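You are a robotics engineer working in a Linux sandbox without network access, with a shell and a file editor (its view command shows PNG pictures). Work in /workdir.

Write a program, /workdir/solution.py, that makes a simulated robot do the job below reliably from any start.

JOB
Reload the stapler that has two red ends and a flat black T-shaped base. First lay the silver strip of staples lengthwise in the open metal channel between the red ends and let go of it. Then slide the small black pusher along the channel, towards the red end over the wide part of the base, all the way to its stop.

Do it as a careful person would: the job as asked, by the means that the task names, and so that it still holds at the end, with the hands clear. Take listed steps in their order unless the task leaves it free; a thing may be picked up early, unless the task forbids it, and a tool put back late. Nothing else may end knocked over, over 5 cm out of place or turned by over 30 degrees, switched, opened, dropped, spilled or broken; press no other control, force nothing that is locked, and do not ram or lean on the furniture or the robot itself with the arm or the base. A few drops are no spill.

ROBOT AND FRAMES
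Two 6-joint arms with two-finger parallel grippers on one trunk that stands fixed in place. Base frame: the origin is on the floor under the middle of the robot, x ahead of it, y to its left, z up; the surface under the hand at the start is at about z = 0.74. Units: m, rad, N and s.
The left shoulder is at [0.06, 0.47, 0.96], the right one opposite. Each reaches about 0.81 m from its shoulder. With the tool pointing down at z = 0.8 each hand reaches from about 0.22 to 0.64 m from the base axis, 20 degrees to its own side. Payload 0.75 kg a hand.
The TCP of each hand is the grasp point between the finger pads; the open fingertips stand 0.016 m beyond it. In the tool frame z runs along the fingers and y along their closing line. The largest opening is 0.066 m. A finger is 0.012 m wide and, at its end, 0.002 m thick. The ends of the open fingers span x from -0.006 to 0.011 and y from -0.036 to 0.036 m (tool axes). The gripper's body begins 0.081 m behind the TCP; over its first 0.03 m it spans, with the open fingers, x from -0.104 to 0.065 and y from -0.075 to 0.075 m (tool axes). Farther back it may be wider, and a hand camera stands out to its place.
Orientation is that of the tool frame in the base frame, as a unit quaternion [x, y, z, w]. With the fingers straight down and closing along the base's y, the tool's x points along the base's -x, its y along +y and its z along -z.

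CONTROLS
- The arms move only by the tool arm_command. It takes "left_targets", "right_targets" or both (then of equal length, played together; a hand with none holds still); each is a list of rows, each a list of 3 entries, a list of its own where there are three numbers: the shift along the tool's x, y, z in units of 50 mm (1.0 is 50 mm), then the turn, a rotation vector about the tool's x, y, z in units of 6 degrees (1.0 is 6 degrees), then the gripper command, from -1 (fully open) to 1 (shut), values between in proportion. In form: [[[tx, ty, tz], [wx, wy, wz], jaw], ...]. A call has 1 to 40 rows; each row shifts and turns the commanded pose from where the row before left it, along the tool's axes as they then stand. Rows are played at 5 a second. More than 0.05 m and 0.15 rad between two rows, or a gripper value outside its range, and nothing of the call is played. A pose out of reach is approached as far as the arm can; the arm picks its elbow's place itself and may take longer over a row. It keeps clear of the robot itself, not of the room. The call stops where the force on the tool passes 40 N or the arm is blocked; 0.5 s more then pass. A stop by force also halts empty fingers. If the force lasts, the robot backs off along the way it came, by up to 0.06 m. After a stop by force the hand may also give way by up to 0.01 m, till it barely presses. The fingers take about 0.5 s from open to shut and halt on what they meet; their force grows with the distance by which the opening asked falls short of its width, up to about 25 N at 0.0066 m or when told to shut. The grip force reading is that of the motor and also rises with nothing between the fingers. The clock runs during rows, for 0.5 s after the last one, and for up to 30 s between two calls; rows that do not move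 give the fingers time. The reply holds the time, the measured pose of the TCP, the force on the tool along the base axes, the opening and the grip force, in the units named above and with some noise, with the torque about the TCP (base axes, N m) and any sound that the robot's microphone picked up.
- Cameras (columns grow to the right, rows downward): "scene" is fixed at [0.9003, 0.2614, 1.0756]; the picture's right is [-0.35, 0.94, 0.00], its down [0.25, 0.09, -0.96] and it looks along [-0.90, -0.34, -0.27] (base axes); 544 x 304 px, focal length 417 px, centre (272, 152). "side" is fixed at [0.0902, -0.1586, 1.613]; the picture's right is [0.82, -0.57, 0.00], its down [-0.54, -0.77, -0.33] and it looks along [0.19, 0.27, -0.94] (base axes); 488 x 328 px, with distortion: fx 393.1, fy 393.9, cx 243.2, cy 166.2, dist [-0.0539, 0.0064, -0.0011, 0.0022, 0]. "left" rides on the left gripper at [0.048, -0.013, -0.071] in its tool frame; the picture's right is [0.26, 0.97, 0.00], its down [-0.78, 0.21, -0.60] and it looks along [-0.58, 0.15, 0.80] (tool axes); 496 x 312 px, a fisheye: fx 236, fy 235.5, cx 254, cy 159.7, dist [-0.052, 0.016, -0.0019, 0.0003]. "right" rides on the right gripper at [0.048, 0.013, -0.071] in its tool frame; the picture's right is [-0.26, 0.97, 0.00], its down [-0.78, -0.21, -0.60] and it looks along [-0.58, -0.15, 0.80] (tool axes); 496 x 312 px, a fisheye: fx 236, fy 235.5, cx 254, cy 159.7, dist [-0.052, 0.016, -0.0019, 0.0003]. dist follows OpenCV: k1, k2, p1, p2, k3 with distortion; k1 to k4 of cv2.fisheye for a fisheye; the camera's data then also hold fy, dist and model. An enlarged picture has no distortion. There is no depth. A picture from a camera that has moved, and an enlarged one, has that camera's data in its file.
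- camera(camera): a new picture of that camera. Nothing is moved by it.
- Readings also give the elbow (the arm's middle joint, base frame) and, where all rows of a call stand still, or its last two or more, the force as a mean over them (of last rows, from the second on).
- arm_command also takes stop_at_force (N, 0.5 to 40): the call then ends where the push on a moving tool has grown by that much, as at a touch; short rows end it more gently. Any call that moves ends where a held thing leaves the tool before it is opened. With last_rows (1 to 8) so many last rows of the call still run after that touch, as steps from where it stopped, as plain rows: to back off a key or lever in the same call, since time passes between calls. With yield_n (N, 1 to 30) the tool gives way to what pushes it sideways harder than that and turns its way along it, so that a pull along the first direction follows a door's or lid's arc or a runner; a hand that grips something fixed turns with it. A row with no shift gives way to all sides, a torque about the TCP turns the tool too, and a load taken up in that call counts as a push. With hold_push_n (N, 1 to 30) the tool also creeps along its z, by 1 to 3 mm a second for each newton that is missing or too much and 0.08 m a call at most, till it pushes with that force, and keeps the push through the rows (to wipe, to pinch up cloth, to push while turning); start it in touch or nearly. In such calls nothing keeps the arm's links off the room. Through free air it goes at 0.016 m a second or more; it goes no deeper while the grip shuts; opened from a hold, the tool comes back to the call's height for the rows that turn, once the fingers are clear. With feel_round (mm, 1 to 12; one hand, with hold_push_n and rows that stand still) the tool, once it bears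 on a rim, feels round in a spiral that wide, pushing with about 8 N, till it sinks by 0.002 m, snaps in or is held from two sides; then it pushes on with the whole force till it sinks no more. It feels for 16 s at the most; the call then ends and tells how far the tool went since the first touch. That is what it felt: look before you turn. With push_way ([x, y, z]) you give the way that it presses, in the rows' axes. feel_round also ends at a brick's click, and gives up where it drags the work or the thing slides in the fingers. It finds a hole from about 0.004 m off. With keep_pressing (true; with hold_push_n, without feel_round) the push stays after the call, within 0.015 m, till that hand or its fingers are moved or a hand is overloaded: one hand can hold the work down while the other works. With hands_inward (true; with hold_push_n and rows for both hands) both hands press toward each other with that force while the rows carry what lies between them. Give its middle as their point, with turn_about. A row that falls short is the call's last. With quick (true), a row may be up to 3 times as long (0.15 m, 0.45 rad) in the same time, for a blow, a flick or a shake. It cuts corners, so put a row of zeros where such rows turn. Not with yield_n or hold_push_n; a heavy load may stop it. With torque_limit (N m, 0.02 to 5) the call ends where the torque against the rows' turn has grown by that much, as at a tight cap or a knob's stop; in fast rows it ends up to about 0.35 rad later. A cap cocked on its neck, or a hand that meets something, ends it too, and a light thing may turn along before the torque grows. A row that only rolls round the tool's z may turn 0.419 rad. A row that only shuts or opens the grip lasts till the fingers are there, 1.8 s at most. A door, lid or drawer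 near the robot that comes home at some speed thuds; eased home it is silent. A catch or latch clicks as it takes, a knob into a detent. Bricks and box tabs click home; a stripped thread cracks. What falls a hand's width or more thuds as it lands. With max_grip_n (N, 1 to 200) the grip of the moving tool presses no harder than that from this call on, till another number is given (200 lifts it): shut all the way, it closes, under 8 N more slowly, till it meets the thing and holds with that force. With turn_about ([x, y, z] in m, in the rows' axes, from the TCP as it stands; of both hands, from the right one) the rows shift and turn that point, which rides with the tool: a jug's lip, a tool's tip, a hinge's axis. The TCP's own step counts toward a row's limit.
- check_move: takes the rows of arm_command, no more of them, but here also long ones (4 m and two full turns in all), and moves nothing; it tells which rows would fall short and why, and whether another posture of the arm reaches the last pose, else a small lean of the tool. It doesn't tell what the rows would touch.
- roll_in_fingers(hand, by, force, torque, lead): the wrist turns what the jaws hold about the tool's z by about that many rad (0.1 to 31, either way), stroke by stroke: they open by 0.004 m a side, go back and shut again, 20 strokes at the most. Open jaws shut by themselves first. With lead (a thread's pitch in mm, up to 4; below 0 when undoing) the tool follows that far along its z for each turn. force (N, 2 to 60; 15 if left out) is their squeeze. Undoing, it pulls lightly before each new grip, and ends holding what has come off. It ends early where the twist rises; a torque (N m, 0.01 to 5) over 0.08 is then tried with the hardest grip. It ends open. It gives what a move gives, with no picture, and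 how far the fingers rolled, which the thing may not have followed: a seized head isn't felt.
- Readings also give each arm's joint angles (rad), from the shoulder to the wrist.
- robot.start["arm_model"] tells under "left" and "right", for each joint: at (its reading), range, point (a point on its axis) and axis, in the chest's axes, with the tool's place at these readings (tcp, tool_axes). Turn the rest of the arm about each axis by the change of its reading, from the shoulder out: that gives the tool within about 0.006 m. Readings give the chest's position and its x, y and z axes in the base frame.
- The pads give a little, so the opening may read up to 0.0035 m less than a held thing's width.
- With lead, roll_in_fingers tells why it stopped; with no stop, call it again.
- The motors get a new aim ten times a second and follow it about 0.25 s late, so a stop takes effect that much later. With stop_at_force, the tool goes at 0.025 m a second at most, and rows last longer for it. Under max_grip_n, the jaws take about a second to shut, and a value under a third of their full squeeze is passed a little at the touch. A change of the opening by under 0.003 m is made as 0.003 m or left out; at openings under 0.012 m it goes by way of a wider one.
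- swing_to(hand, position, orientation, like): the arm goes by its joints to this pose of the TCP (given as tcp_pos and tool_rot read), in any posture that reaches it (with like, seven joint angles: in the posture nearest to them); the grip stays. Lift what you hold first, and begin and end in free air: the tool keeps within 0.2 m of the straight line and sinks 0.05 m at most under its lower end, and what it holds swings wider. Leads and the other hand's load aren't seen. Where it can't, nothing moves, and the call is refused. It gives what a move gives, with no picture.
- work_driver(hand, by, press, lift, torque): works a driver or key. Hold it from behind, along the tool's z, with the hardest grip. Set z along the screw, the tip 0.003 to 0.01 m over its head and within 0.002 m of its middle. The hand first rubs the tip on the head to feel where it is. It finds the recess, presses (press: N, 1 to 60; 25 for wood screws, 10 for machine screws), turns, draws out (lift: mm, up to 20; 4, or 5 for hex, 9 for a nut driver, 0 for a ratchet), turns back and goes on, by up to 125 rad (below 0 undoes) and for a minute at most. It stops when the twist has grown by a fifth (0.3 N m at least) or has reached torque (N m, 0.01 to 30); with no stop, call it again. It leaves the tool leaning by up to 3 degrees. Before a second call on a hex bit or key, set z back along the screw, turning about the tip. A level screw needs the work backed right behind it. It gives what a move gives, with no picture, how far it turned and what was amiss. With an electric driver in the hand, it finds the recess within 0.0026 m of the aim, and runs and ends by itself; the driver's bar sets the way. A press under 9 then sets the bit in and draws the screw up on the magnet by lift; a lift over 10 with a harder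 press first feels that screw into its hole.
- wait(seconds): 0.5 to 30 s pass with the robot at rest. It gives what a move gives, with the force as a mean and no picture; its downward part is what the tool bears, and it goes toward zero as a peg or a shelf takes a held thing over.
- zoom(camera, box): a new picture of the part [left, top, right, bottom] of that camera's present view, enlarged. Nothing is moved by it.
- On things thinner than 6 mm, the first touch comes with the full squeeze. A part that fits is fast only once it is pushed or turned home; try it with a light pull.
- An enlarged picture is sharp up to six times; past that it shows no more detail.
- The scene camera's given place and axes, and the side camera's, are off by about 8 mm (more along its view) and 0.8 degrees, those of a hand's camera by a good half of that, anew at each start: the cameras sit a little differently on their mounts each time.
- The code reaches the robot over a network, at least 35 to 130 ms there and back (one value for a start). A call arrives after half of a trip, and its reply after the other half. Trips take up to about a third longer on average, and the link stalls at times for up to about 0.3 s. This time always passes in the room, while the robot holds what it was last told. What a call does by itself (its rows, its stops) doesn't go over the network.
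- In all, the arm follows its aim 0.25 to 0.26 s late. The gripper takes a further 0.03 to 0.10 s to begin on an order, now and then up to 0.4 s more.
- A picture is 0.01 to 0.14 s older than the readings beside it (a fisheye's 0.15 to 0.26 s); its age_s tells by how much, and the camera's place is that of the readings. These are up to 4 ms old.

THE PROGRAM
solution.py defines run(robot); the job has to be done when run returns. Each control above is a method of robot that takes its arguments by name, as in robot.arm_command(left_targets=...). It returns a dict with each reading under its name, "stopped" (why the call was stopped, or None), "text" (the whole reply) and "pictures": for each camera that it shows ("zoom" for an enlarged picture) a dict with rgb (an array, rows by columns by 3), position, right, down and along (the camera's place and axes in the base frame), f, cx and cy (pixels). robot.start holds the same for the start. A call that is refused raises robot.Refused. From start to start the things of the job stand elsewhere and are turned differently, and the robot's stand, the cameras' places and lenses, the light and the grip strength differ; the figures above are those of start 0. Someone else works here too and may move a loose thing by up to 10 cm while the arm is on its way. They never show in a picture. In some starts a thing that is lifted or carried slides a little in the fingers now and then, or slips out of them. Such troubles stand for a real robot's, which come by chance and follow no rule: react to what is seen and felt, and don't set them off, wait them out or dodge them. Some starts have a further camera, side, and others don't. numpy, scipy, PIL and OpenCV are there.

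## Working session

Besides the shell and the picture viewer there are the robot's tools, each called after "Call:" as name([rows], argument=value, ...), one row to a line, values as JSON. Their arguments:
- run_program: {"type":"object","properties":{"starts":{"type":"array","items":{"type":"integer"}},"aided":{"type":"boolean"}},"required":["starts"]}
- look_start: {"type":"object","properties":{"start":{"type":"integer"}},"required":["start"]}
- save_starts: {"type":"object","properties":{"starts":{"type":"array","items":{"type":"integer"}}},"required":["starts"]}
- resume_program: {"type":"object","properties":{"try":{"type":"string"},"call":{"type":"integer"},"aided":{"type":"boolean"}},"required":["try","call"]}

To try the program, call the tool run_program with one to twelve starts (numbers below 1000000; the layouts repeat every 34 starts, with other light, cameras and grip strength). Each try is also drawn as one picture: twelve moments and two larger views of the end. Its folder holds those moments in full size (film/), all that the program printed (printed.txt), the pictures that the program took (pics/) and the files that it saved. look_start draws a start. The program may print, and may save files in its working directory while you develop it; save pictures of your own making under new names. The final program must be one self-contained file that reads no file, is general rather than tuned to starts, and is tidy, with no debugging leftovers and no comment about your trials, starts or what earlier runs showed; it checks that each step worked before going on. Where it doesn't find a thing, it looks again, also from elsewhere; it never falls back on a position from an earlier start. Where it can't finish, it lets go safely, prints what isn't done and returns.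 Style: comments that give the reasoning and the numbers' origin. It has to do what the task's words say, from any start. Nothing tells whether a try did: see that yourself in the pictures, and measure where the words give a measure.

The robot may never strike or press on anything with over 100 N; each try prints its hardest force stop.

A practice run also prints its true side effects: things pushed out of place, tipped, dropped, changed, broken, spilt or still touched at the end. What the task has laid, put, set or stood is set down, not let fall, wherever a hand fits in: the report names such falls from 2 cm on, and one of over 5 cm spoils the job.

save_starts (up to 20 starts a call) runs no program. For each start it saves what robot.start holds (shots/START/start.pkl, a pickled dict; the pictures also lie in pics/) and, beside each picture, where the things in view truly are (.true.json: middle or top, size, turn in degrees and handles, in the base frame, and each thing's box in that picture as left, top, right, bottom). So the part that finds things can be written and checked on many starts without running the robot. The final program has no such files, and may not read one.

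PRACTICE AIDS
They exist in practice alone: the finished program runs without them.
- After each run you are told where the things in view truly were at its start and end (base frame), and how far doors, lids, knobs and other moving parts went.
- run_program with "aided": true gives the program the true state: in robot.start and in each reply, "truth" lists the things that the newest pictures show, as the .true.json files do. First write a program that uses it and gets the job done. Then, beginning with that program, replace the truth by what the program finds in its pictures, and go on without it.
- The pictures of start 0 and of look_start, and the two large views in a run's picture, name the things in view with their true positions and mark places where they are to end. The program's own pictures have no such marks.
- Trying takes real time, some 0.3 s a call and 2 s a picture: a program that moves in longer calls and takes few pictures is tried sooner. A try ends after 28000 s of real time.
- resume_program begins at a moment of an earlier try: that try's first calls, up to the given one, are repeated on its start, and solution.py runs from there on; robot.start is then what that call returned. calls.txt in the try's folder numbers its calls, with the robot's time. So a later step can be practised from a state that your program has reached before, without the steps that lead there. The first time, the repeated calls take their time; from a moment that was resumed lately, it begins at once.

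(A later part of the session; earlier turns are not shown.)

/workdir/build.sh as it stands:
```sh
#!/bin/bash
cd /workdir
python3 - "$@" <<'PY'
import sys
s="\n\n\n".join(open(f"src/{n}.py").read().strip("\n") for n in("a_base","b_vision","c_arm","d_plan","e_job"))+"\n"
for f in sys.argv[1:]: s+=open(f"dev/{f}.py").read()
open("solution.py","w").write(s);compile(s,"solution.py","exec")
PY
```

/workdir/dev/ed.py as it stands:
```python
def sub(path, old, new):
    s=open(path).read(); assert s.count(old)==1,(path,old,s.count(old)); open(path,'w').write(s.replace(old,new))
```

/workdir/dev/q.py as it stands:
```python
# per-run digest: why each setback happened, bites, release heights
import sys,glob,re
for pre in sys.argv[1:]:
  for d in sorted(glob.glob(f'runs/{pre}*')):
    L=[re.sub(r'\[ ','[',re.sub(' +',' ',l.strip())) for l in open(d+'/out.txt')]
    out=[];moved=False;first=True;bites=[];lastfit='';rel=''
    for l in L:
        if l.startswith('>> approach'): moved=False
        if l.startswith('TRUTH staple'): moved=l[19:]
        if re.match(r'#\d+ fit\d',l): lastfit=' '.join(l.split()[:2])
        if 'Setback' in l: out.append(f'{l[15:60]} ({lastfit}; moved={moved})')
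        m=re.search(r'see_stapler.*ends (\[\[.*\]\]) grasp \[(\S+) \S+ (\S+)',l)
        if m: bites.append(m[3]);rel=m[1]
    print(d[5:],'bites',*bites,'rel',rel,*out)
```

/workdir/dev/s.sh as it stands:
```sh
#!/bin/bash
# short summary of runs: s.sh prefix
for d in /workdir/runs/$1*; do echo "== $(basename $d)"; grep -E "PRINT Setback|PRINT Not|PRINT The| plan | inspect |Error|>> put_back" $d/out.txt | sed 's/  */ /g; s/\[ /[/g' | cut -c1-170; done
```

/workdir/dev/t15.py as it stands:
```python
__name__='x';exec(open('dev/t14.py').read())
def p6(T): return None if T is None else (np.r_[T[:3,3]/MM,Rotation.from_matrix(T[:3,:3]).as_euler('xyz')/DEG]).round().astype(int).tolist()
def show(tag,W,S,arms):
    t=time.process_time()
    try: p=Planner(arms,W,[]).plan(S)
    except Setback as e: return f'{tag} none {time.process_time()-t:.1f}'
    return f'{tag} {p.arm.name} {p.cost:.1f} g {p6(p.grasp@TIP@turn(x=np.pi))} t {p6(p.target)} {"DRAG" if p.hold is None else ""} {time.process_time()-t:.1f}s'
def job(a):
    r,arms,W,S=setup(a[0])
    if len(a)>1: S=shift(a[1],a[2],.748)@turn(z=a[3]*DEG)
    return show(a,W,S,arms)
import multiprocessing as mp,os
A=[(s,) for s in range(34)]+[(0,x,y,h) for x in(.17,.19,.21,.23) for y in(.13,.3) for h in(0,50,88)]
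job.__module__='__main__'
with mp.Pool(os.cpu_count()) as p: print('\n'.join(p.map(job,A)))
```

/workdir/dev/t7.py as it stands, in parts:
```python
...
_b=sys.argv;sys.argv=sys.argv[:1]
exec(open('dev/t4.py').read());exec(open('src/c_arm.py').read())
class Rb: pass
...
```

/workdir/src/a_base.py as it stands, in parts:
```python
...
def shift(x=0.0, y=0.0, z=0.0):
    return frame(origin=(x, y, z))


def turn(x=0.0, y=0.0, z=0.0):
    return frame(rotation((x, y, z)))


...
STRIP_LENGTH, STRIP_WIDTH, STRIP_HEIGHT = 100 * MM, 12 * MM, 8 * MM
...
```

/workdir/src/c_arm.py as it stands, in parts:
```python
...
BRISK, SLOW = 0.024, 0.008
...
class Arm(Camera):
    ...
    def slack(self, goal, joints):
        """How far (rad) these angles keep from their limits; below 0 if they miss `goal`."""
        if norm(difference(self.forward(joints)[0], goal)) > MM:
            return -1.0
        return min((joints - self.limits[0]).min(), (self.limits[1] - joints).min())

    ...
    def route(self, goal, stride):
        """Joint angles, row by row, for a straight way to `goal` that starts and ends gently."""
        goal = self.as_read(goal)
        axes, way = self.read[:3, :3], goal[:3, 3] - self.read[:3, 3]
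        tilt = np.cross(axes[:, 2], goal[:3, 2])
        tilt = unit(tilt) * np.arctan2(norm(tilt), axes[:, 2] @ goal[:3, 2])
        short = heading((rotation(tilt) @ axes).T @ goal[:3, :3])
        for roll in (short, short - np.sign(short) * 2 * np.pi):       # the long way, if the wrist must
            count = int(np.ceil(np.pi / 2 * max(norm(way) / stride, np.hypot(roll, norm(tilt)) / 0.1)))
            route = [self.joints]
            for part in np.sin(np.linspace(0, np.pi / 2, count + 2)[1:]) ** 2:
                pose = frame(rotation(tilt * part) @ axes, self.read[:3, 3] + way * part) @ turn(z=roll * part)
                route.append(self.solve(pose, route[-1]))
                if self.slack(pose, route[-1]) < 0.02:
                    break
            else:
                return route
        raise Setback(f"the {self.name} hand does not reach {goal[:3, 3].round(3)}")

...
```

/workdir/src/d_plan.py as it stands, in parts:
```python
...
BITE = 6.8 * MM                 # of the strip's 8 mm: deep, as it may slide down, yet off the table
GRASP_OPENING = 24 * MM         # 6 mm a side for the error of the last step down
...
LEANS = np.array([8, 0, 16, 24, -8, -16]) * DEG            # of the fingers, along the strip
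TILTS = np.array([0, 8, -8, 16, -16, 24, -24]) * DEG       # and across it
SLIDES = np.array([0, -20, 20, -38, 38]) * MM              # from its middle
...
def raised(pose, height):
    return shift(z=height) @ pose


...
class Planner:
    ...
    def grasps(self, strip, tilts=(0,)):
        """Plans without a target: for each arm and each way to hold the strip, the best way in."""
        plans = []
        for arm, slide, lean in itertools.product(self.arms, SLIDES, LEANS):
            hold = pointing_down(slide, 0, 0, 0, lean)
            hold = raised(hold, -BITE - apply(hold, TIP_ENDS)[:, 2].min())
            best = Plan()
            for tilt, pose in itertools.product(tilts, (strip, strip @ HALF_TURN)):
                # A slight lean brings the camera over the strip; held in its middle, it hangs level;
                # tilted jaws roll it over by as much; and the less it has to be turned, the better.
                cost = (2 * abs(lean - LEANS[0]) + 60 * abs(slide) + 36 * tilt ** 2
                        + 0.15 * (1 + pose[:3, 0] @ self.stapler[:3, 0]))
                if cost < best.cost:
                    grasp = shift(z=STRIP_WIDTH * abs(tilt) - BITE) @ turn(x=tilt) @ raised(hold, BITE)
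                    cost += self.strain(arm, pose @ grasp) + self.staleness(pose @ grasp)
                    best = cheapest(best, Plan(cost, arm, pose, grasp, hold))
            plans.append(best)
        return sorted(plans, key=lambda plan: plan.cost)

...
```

```bash
cd /workdir && cat dev/t14.py && time python3 dev/t15.py 2>&1 | cut -c1-130
```

```text
import pickle,time,sys,json,glob
exec("\n".join(open(f'src/{n}.py').read() for n in('a_base','b_vision','c_arm','d_plan')))
np.set_printoptions(precision=2,suppress=True,linewidth=200)
class R: pass
def setup(s):
    r=R();r.start=pickle.load(open(f'shots/{s}/start.pkl','rb'))
    T={}
    for f in glob.glob(f'shots/{s}/pics/*.true.json'):
        for t in json.load(open(f))['things']: T[t['name']]=t
    a=T['booklet stapler'];W=shift(*a['centre'][:2],.74)@turn(z=(a['yaw']-90)*DEG)
    a=T['staple strip'];S=shift(*a['centre'][:2],.748)@turn(z=(a['yaw']+90)*DEG)
    return r,[Arm(r,n) for n in('left','right')],W,S
if __name__=='__main__':
  r,arms,W,S=setup(0)
  P=Planner(arms,W,8*DEG)
  for y in(.1,.2,.3,.4,.5):
    print(y,[(x,round(arms[0].ease(t),2),round(arms[0].ease(raised(t,.11)),2),round(P.strain(arms[0],t),1)) for x in(.16,.17,.18,.19,.2,.22) for t in [pointing_down(x,y,.748,np.pi,STEEP_LEAN)@shift(.005)]])
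  for x,lean in((.25,35),(.36,20),(.42,0),(.5,0)):
    print(x,lean,[round(arms[y<0].ease(pointing_down(x,y,.74+.15,np.pi,lean*DEG)),2) for y in(.45,.25,.05,-.15,-.35)])
(0,) left 2.0 g [0, 0, -5, 0, -16, 0] t [-20, 0, 55, 0, 0, 180]  3.0s
(1,) left 3.3 g [0, 0, -5, 0, -24, 0] t [-20, 0, 55, 0, 0, 180]  2.5s
(2,) left 2.6 g [0, 0, -5, 0, -24, 0] t [-20, 0, 55, 0, 0, 180]  3.6s
(3,) left 2.8 g [0, 0, -5, 0, -24, 0] t [-20, 0, 55, 0, 0, 180]  3.8s
(4,) left 3.3 g [0, 0, -5, 0, -24, 0] t [-20, 0, 55, 0, 0, 180]  2.1s
(5,) left 1.9 g [0, 0, -6, 0, -8, 0] t [-20, 0, 55, 0, 0, 180]  3.5s
(6,) left 1.8 g [0, 0, -6, 0, -8, 0] t [-20, 0, 55, 0, 0, 180]  2.5s
(7,) left 2.1 g [0, 0, -5, 0, -16, 0] t [-20, 0, 55, 0, 0, 180]  3.1s
(8,) left 3.6 g [0, 0, -5, 0, -24, 0] t [-20, 0, 55, 0, 0, 180]  3.0s
(9,) left 3.9 g [0, 0, -4, -8, -16, 2] t [-20, 0, 55, 0, 0, 180]  1.5s
(10,) left 2.0 g [0, 0, -5, 0, -16, 0] t [-20, 0, 55, 0, 0, 180]  2.4s
(11,) left 2.2 g [0, 0, -5, 0, -24, 0] t [-20, 0, 55, 0, 0, 180]  1.5s
(12,) left 2.3 g [0, 0, -5, 0, -16, 0] t [-20, 0, 55, 0, 0, 180]  2.7s
(13,) left 2.7 g [0, 0, -5, 0, -24, 0] t [-20, 0, 55, 0, 0, 180]  3.6s
(14,) left 2.9 g [0, 0, -3, -9, -24, 4] t [-20, 0, 55, 0, 0, 180]  1.1s
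(15,) left 0.7 g [0, 0, -6, 0, -8, 0] t [55, 85, 20, 0, 0, 0]  9.3s
(16,) left 2.6 g [0, 0, -5, 0, -24, 0] t [-20, 0, 55, 0, 0, 180]  3.7s
(17,) left 2.1 g [0, 0, -5, 0, -16, 0] t [-20, 0, 55, 0, 0, 180]  3.0s
(18,) left 1.9 g [0, 0, -5, 0, -16, 0] t [-20, 0, 55, 0, 0, 180]  3.6s
(19,) left 2.5 g [0, 0, -5, 0, -24, 0] t [-20, 0, 55, 0, 0, 180]  3.6s
(20,) left 3.1 g [0, 0, -3, 9, -24, -4] t [-20, 0, 55, 0, 0, 180]  1.6s
(21,) left 2.3 g [0, 0, -5, 0, -24, 0] t [-20, 0, 55, 0, 0, 180]  1.3s
(22,) left 2.2 g [0, 0, -5, 0, -24, 0] t [-20, 0, 55, 0, 0, 180]  2.6s
(23,) left 2.1 g [0, 0, -5, 0, -16, 0] t [-20, 0, 55, 0, 0, 180]  3.2s
(24,) left 1.0 g [0, 0, -6, 0, -8, 0] t [55, 85, 20, 0, 0, 0]  10.0s
(25,) left 4.2 g [0, 0, -3, -9, -24, 4] t [-20, 0, 55, 0, 0, 180]  1.8s
(26,) left 2.1 g [0, 0, -5, 0, -16, 0] t [-20, 0, 55, 0, 0, 180]  2.5s
(27,) left 1.7 g [0, 0, -6, 0, -8, 0] t [-20, 0, 55, 0, 0, 180]  2.9s
(28,) left 2.0 g [0, 0, -5, 0, -16, 0] t [-20, 0, 55, 0, 0, 180]  3.3s
(29,) left 2.3 g [0, 0, -5, 0, -16, 0] t [-20, 0, 55, 0, 0, 180]  2.5s
(30,) left 3.5 g [0, 0, -5, 0, -24, 0] t [-20, 0, 55, 0, 0, 180]  3.9s
(31,) left 2.1 g [0, 0, -5, 0, -16, 0] t [-20, 0, 55, 0, 0, 180]  2.7s
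(32,) left 0.7 g [0, 0, -6, 0, -8, 0] t [55, 85, 20, 0, 0, 0]  9.5s
(33,) left 2.2 g [0, 0, -5, 0, -16, 0] t [-20, 0, 55, 0, 0, 180]  3.3s
(0, 0.17, 0.13, 0) left 6.2 g [-38, 0, -5, 0, -24, 0] t [-20, 0, 55, 0, 0, 180]  0.3s
(0, 0.17, 0.13, 50) left 3.8 g [35, 3, 3, 0, -35, 130] t [90, 50, 0, 0, 0, 0] DRAG 0.3s
(0, 0.17, 0.13, 88) none 0.6
(0, 0.17, 0.3, 0) left 6.2 g [-38, 0, -5, 0, -24, 0] t [-20, 0, 55, 0, 0, 180]  0.3s
(0, 0.17, 0.3, 50) left 3.8 g [35, 3, 3, 0, -35, 130] t [90, 50, 0, 0, 0, 0] DRAG 0.4s
(0, 0.17, 0.3, 88) none 1.0
(0, 0.19, 0.13, 0) left 4.6 g [-20, 0, -5, 0, -24, 0] t [-20, 0, 55, 0, 0, 180]  0.6s
(0, 0.19, 0.13, 50) left 1.0 g [35, 3, 3, 0, -35, 130] t [90, 50, 0, 0, 0, 0] DRAG 0.3s
(0, 0.19, 0.13, 88) left 1.5 g [38, 4, 3, 0, -35, 92] t [60, 50, 0, 0, 0, 0] DRAG 0.4s
(0, 0.19, 0.3, 0) left 4.6 g [-20, 0, -5, 0, -24, 0] t [-20, 0, 55, 0, 0, 180]  0.7s
(0, 0.19, 0.3, 50) left 1.0 g [35, 3, 3, 0, -35, 130] t [90, 50, 0, 0, 0, 0] DRAG 0.4s
(0, 0.19, 0.3, 88) left 1.5 g [38, 4, 3, 0, -35, 92] t [60, 50, 0, 0, 0, 0] DRAG 0.7s
(0, 0.21, 0.13, 0) left 3.4 g [0, 0, -5, 0, -24, 0] t [-20, 0, 55, 0, 0, 180]  0.9s
(0, 0.21, 0.13, 50) left 4.4 g [0, 0, -3, -9, -24, 4] t [-20, 0, 55, 0, 0, 180]  0.6s
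(0, 0.21, 0.13, 88) left 1.5 g [38, 4, 3, 0, -35, 92] t [30, 100, 0, 0, 0, 0] DRAG 0.8s
(0, 0.21, 0.3, 0) left 3.4 g [0, 0, -5, 0, -24, 0] t [-20, 0, 55, 0, 0, 180]  1.0s
(0, 0.21, 0.3, 50) left 4.4 g [0, 0, -3, -9, -24, 4] t [-20, 0, 55, 0, 0, 180]  0.6s
(0, 0.21, 0.3, 88) left 0.7 g [38, 4, 3, 0, -35, 92] t [30, 50, 0, 0, 0, 0] DRAG 0.9s
(0, 0.23, 0.13, 0) left 2.3 g [0, 0, -5, 0, -24, 0] t [-20, 0, 55, 0, 0, 180]  1.2s
(0, 0.23, 0.13, 50) left 3.0 g [0, 0, -3, -9, -24, 4] t [-20, 0, 55, 0, 0, 180]  1.0s
(0, 0.23, 0.13, 88) left 5.3 g [0, 0, -4, -8, -8, 1] t [-20, 0, 55, 0, 0, 180]  1.2s
(0, 0.23, 0.3, 0) left 2.3 g [0, 0, -5, 0, -24, 0] t [-20, 0, 55, 0, 0, 180]  1.5s
(0, 0.23, 0.3, 50) left 3.0 g [0, 0, -3, -9, -24, 4] t [-20, 0, 55, 0, 0, 180]  1.1s
(0, 0.23, 0.3, 88) left 5.3 g [0, 0, -4, -8, -8, 1] t [-20, 0, 55, 0, 0, 180]  1.5s
real	1m8.480s
user	2m12.730s
sys	0m0.146s
```

```bash
cd /workdir && python3 - <<'E'
import sys; sys.path.insert(0,'dev')
from ed import sub
sub('src/c_arm.py','''        for roll in (short, short - np.sign(short) * 2 * np.pi):       # the long way, if the wrist must
''','''        # In free air the wrist may roll the long way round.  A joint at its limit may leave it.
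        rolls = (short, short - np.sign(short) * 2 * np.pi) if stride == BRISK else (short,)
        least = min(0.02, self.slack(self.read, self.joints) - 0.005)
        for roll in rolls:
''')
sub('src/c_arm.py','if self.slack(pose, route[-1]) < 0.02:','if self.slack(pose, route[-1]) < least:')
sub('src/d_plan.py','[0, 8, -8, 16, -16, 24, -24]','[0, 8, -8, 15, -15, 20, -20]')
sub('src/d_plan.py','''                    grasp = shift(z=STRIP_WIDTH * abs(tilt) - BITE) @ turn(x=tilt) @ raised(hold, BITE)
''','''                    # The lower of two tilted fingers must not go into the table.
                    depth = min(BITE, STRIP_HEIGHT - GRASP_OPENING / 2 * abs(tilt))
                    grasp = shift(z=-depth) @ turn(x=tilt) @ raised(hold, BITE)
''')
E
./build.sh x_drop wrap
```

```text
(no output)
```

Call:
run_program(starts=[7,8], aided=true)

```text
start 7: the program ran to its end; ended at 182 s after 110 calls; force stops 0; side effects: none; picture: runs/017_start7/film.png
truly, at the start (base frame, m): staple strip middle [0.316, 0.316, 0.744], turned -86.0 degrees; booklet stapler staple channel top [0.34, -0.08, 0.776], turned -180.0 degrees; booklet stapler staple pusher middle [0.34, -0.15, 0.793], slid to 0.0 (shut 0.0, open 0.046); booklet stapler arm middle [0.34, -0.01, 0.785], turned to -0.0 degrees (shut 0.0, open 5.0); booklet stapler middle [0.34, -0.05, 0.765], turned -180.0 degrees; card blank middle [0.46, 0.26, 0.741], turned -91.0 degrees; ink cube middle [0.54, 0.12, 0.755], turned -100.0 degrees; rubber stamp middle [0.5, -0.27, 0.753], turned -90.0 degrees; rubber stamp middle [0.44, -0.34, 0.753], turned -84.0 degrees; card blank middle [0.46, 0.42, 0.741], turned -88.0 degrees; gift tag middle [0.633, -0.19, 0.741], turned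 -85.0 degrees; gift tag middle [0.633, -0.1, 0.741], turned -94.0 degrees; card blank middle [0.62, 0.3, 0.741], turned -91.0 degrees; open ink pad middle [0.62, -0.32, 0.747], turned -90.0 degrees; stamp platform lid middle [0.702, 0.09, 0.762], turned to -0.8 degrees (shut 0.0, open 168.0)
truly, at the end (base frame, m): staple strip middle [0.34, -0.048, 0.78], turned 179.0 degrees; booklet stapler staple channel top [0.34, -0.08, 0.776], turned -180.0 degrees; booklet stapler staple pusher middle [0.34, -0.104, 0.793], slid to 0.0459 (shut 0.0, open 0.046); rubber stamp middle [0.44, -0.34, 0.753], turned -84.0 degrees; card blank middle [0.46, 0.42, 0.741], turned -88.0 degrees; envelope middle [0.46, -0.49, 0.741], turned -88.0 degrees; card scrap middle [0.47, 0.59, 0.741], turned -80.0 degrees; card blank middle [0.46, 0.26, 0.741], turned -91.0 degrees; rubber stamp middle [0.5, -0.27, 0.753], turned -90.0 degrees; card scrap middle [0.46, 0.67, 0.742], turned -65.0 degrees; powdered card middle [0.47, -0.67, 0.741], turned -92.0 degrees; card scrap middle [0.47, 0.68, 0.741], turned -110.0 degrees; die press die lid middle [0.6, 0.626, 0.8], turned to -0.7 degrees (shut 0.0, open 115.0); die press cutting plate middle [0.6, 0.63, 0.791], slid to 0.0 (shut 0.0, open 0.28); card scrap middle [0.64, -0.45, 0.741], turned -105.0 degrees; open ink pad middle [0.62, -0.32, 0.747], turned -90.0 degrees
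truly, parts that move: booklet stapler staple pusher slides from 0 (shut) to 46 (open) mm: 0 at the start, 0 to 45.9 on the way, 45.9 at the end; booklet stapler arm turns from 0 (shut) to 5 (open) degrees: -0 at the start, -0 to -0 on the way, -0 at the end; stamp platform lid turns from 0 (shut) to 168 (open) degrees: -0.8 at the start, -0.8 to -0.8 on the way, -0.8 at the end; die press die lid turns from 0 (shut) to 115 (open) degrees: -0.7 at the start, -0.7 to -0.7 on the way, -0.7 at the end; die press cutting plate slides from 0 (shut) to 280 (open) mm: 0 at the start, 0 to 0 on the way, 0 at the end
Setback: the strip is not where it was
DROP 170 40 40 30
Setback: dropped
Done: the strip lies in the channel and the pusher is at its stop.

start 8: the program ran to its end; ended at 149 s after 90 calls; force stops 0; side effects: none; picture: runs/017_start8/film.png
truly, at the start (base frame, m): staple strip middle [0.322, 0.113, 0.744], turned -118.0 degrees; booklet stapler staple channel top [0.34, -0.13, 0.776], turned -180.0 degrees; booklet stapler staple pusher middle [0.34, -0.2, 0.793], slid to 0.0 (shut 0.0, open 0.046); rubber stamp middle [0.44, -0.39, 0.753], turned -84.0 degrees; booklet stapler arm middle [0.34, -0.06, 0.785], turned to -0.0 degrees (shut 0.0, open 5.0); rubber stamp middle [0.5, -0.32, 0.753], turned -90.0 degrees; booklet stapler middle [0.34, -0.1, 0.765], turned -180.0 degrees; envelope middle [0.46, -0.54, 0.741], turned -88.0 degrees; card blank middle [0.46, 0.21, 0.741], turned -91.0 degrees; ink cube middle [0.54, 0.07, 0.755], turned -100.0 degrees; open ink pad middle [0.62, -0.37, 0.747], turned -90.0 degrees; card scrap middle [0.64, -0.5, 0.741], turned -105.0 degrees; gift tag middle [0.633, -0.24, 0.741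], turned -85.0 degrees; card blank middle [0.46, 0.37, 0.741], turned -88.0 degrees; gift tag middle [0.633, -0.15, 0.741], turned -94.0 degrees; card blank middle [0.62, 0.25, 0.741], turned -91.0 degrees
truly, at the end (base frame, m): staple strip middle [0.34, -0.098, 0.78], turned 1.0 degrees; booklet stapler staple channel top [0.342, -0.13, 0.776], turned -179.0 degrees; booklet stapler staple pusher middle [0.342, -0.154, 0.793], slid to 0.046 (shut 0.0, open 0.046); rubber stamp middle [0.44, -0.39, 0.753], turned -84.0 degrees; card blank middle [0.46, 0.37, 0.741], turned -88.0 degrees; envelope middle [0.46, -0.54, 0.741], turned -88.0 degrees; card scrap middle [0.47, 0.54, 0.741], turned -80.0 degrees; rubber stamp middle [0.5, -0.32, 0.753], turned -90.0 degrees; card scrap middle [0.46, 0.62, 0.742], turned -65.0 degrees; card scrap middle [0.47, 0.63, 0.741], turned -110.0 degrees; die press die lid middle [0.6, 0.576, 0.8], turned to -0.7 degrees (shut 0.0, open 115.0); die press cutting plate middle [0.6, 0.58, 0.791], slid to 0.0 (shut 0.0, open 0.28); card blank middle [0.46, 0.21, 0.741], turned -91.0 degrees; open ink pad middle [0.62, -0.37, 0.747], turned -90.0 degrees; powdered card middle [0.47, -0.72, 0.741], turned -92.0 degrees; card scrap middle [0.64, -0.5, 0.741], turned -105.0 degrees
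truly, parts that move: booklet stapler staple pusher slides from 0 (shut) to 46 (open) mm: 0 at the start, 0 to 46 on the way, 46 at the end; booklet stapler arm turns from 0 (shut) to 5 (open) degrees: -0 at the start, -0 to -0 on the way, -0 at the end; die press die lid turns from 0 (shut) to 115 (open) degrees: -0.7 at the start, -0.7 to -0.7 on the way, -0.7 at the end; die press cutting plate slides from 0 (shut) to 280 (open) mm: 0 at the start, 0 to 0 on the way, 0 at the end; stamp platform lid turns from 0 (shut) to 168 (open) degrees: -0.8 at the start, -0.8 to -0.8 on the way, -0.8 at the end
DROP -20 -30 80 0
Setback: dropped
Done: the strip lies in the channel and the pusher is at its stop.
```

```bash
cd /workdir && dev/s.sh 017; python3 dev/q.py 017; ./build.sh wrap
```

```text
== 017_start7
 plan left 2.22 strip [313.2 317.2 754.8 0. 0. -175.4] grasp [0. 0. -5.4 -0. -16. 0. ] target [-20. 0. 54.8 0. 0. 180. ] cpu 3.0
PRINT Setback: the strip is not where it was
 plan left 2.27 strip [312.5 395.5 753.8 0. 0. -169.4] grasp [0. 0. -4.8 -0. -24. 0. ] target [-20. 0. 54.8 0. 0. 180. ] cpu 3.0
PRINT Setback: dropped
 plan left 2.29 strip [309.9 128. 758.6 0. 0. -82.7] grasp [0. 0. -5.4 -0. -16. 0. ] target [-20. 0. 54.8 0. 0. 180. ] cpu 2.7
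 inspect right travel -0.00025 loaded True ends [[-72. 0.3 37. ] [27.9 -3.8 36.5]] cpu 0.9
 inspect right travel 0.0455 loaded True ends [[-44. 0.1 36.5] [56. -0.9 36. ]] cpu 0.9
== 017_start8
 plan left 3.52 strip [325.4 112.8 750.2 0. 0. 152.1] grasp [0. 0. -4.8 -0. -24. 0. ] target [-20. 0. 54.8 0. 0. 180. ] cpu 3.1
PRINT Setback: dropped
 inspect right travel -0.00025 loaded False ends [[23.5 -29.4 82.6] [-76.5 -29.9 81.8]] cpu 0.9
 plan right 5.63 strip [371.9 -121.4 760.9 0.3 0.2 -90.3] grasp [0. 0.2 -4.2 -15.1 -7.7 2.1] target [-20. 0. 54.8 0. 0. 180. ] cpu 1.2
 inspect right travel 0.00025 loaded True ends [[-71.8 1.1 36.6] [28.2 1.6 35.8]] cpu 1.0
 inspect right travel 0.04575 loaded True ends [[-43.7 1.4 36.4] [56.3 1.2 36.2]] cpu 0.9
017_start7 bites -5.4 -4.9 -4.9 -4.9 -4.9 rel [[30.2 -0.3 47. ] [-69.8 -0.5 46.4]] the strip is not where it was (#13 fit5; moved=[0.318, 0.393, 0.744] -80.0) dropped (#35 fit14; moved=[0.305, 0.126, 0.752] -172.0)
017_start8 bites -4.4 -3.5 -3.5 -3.5 -3.5 rel [[30. 0.4 43.9] [-70. 0.3 43.8]] dropped (#26 fit10; moved=[0.372, -0.12, 0.756] 0.0)
```

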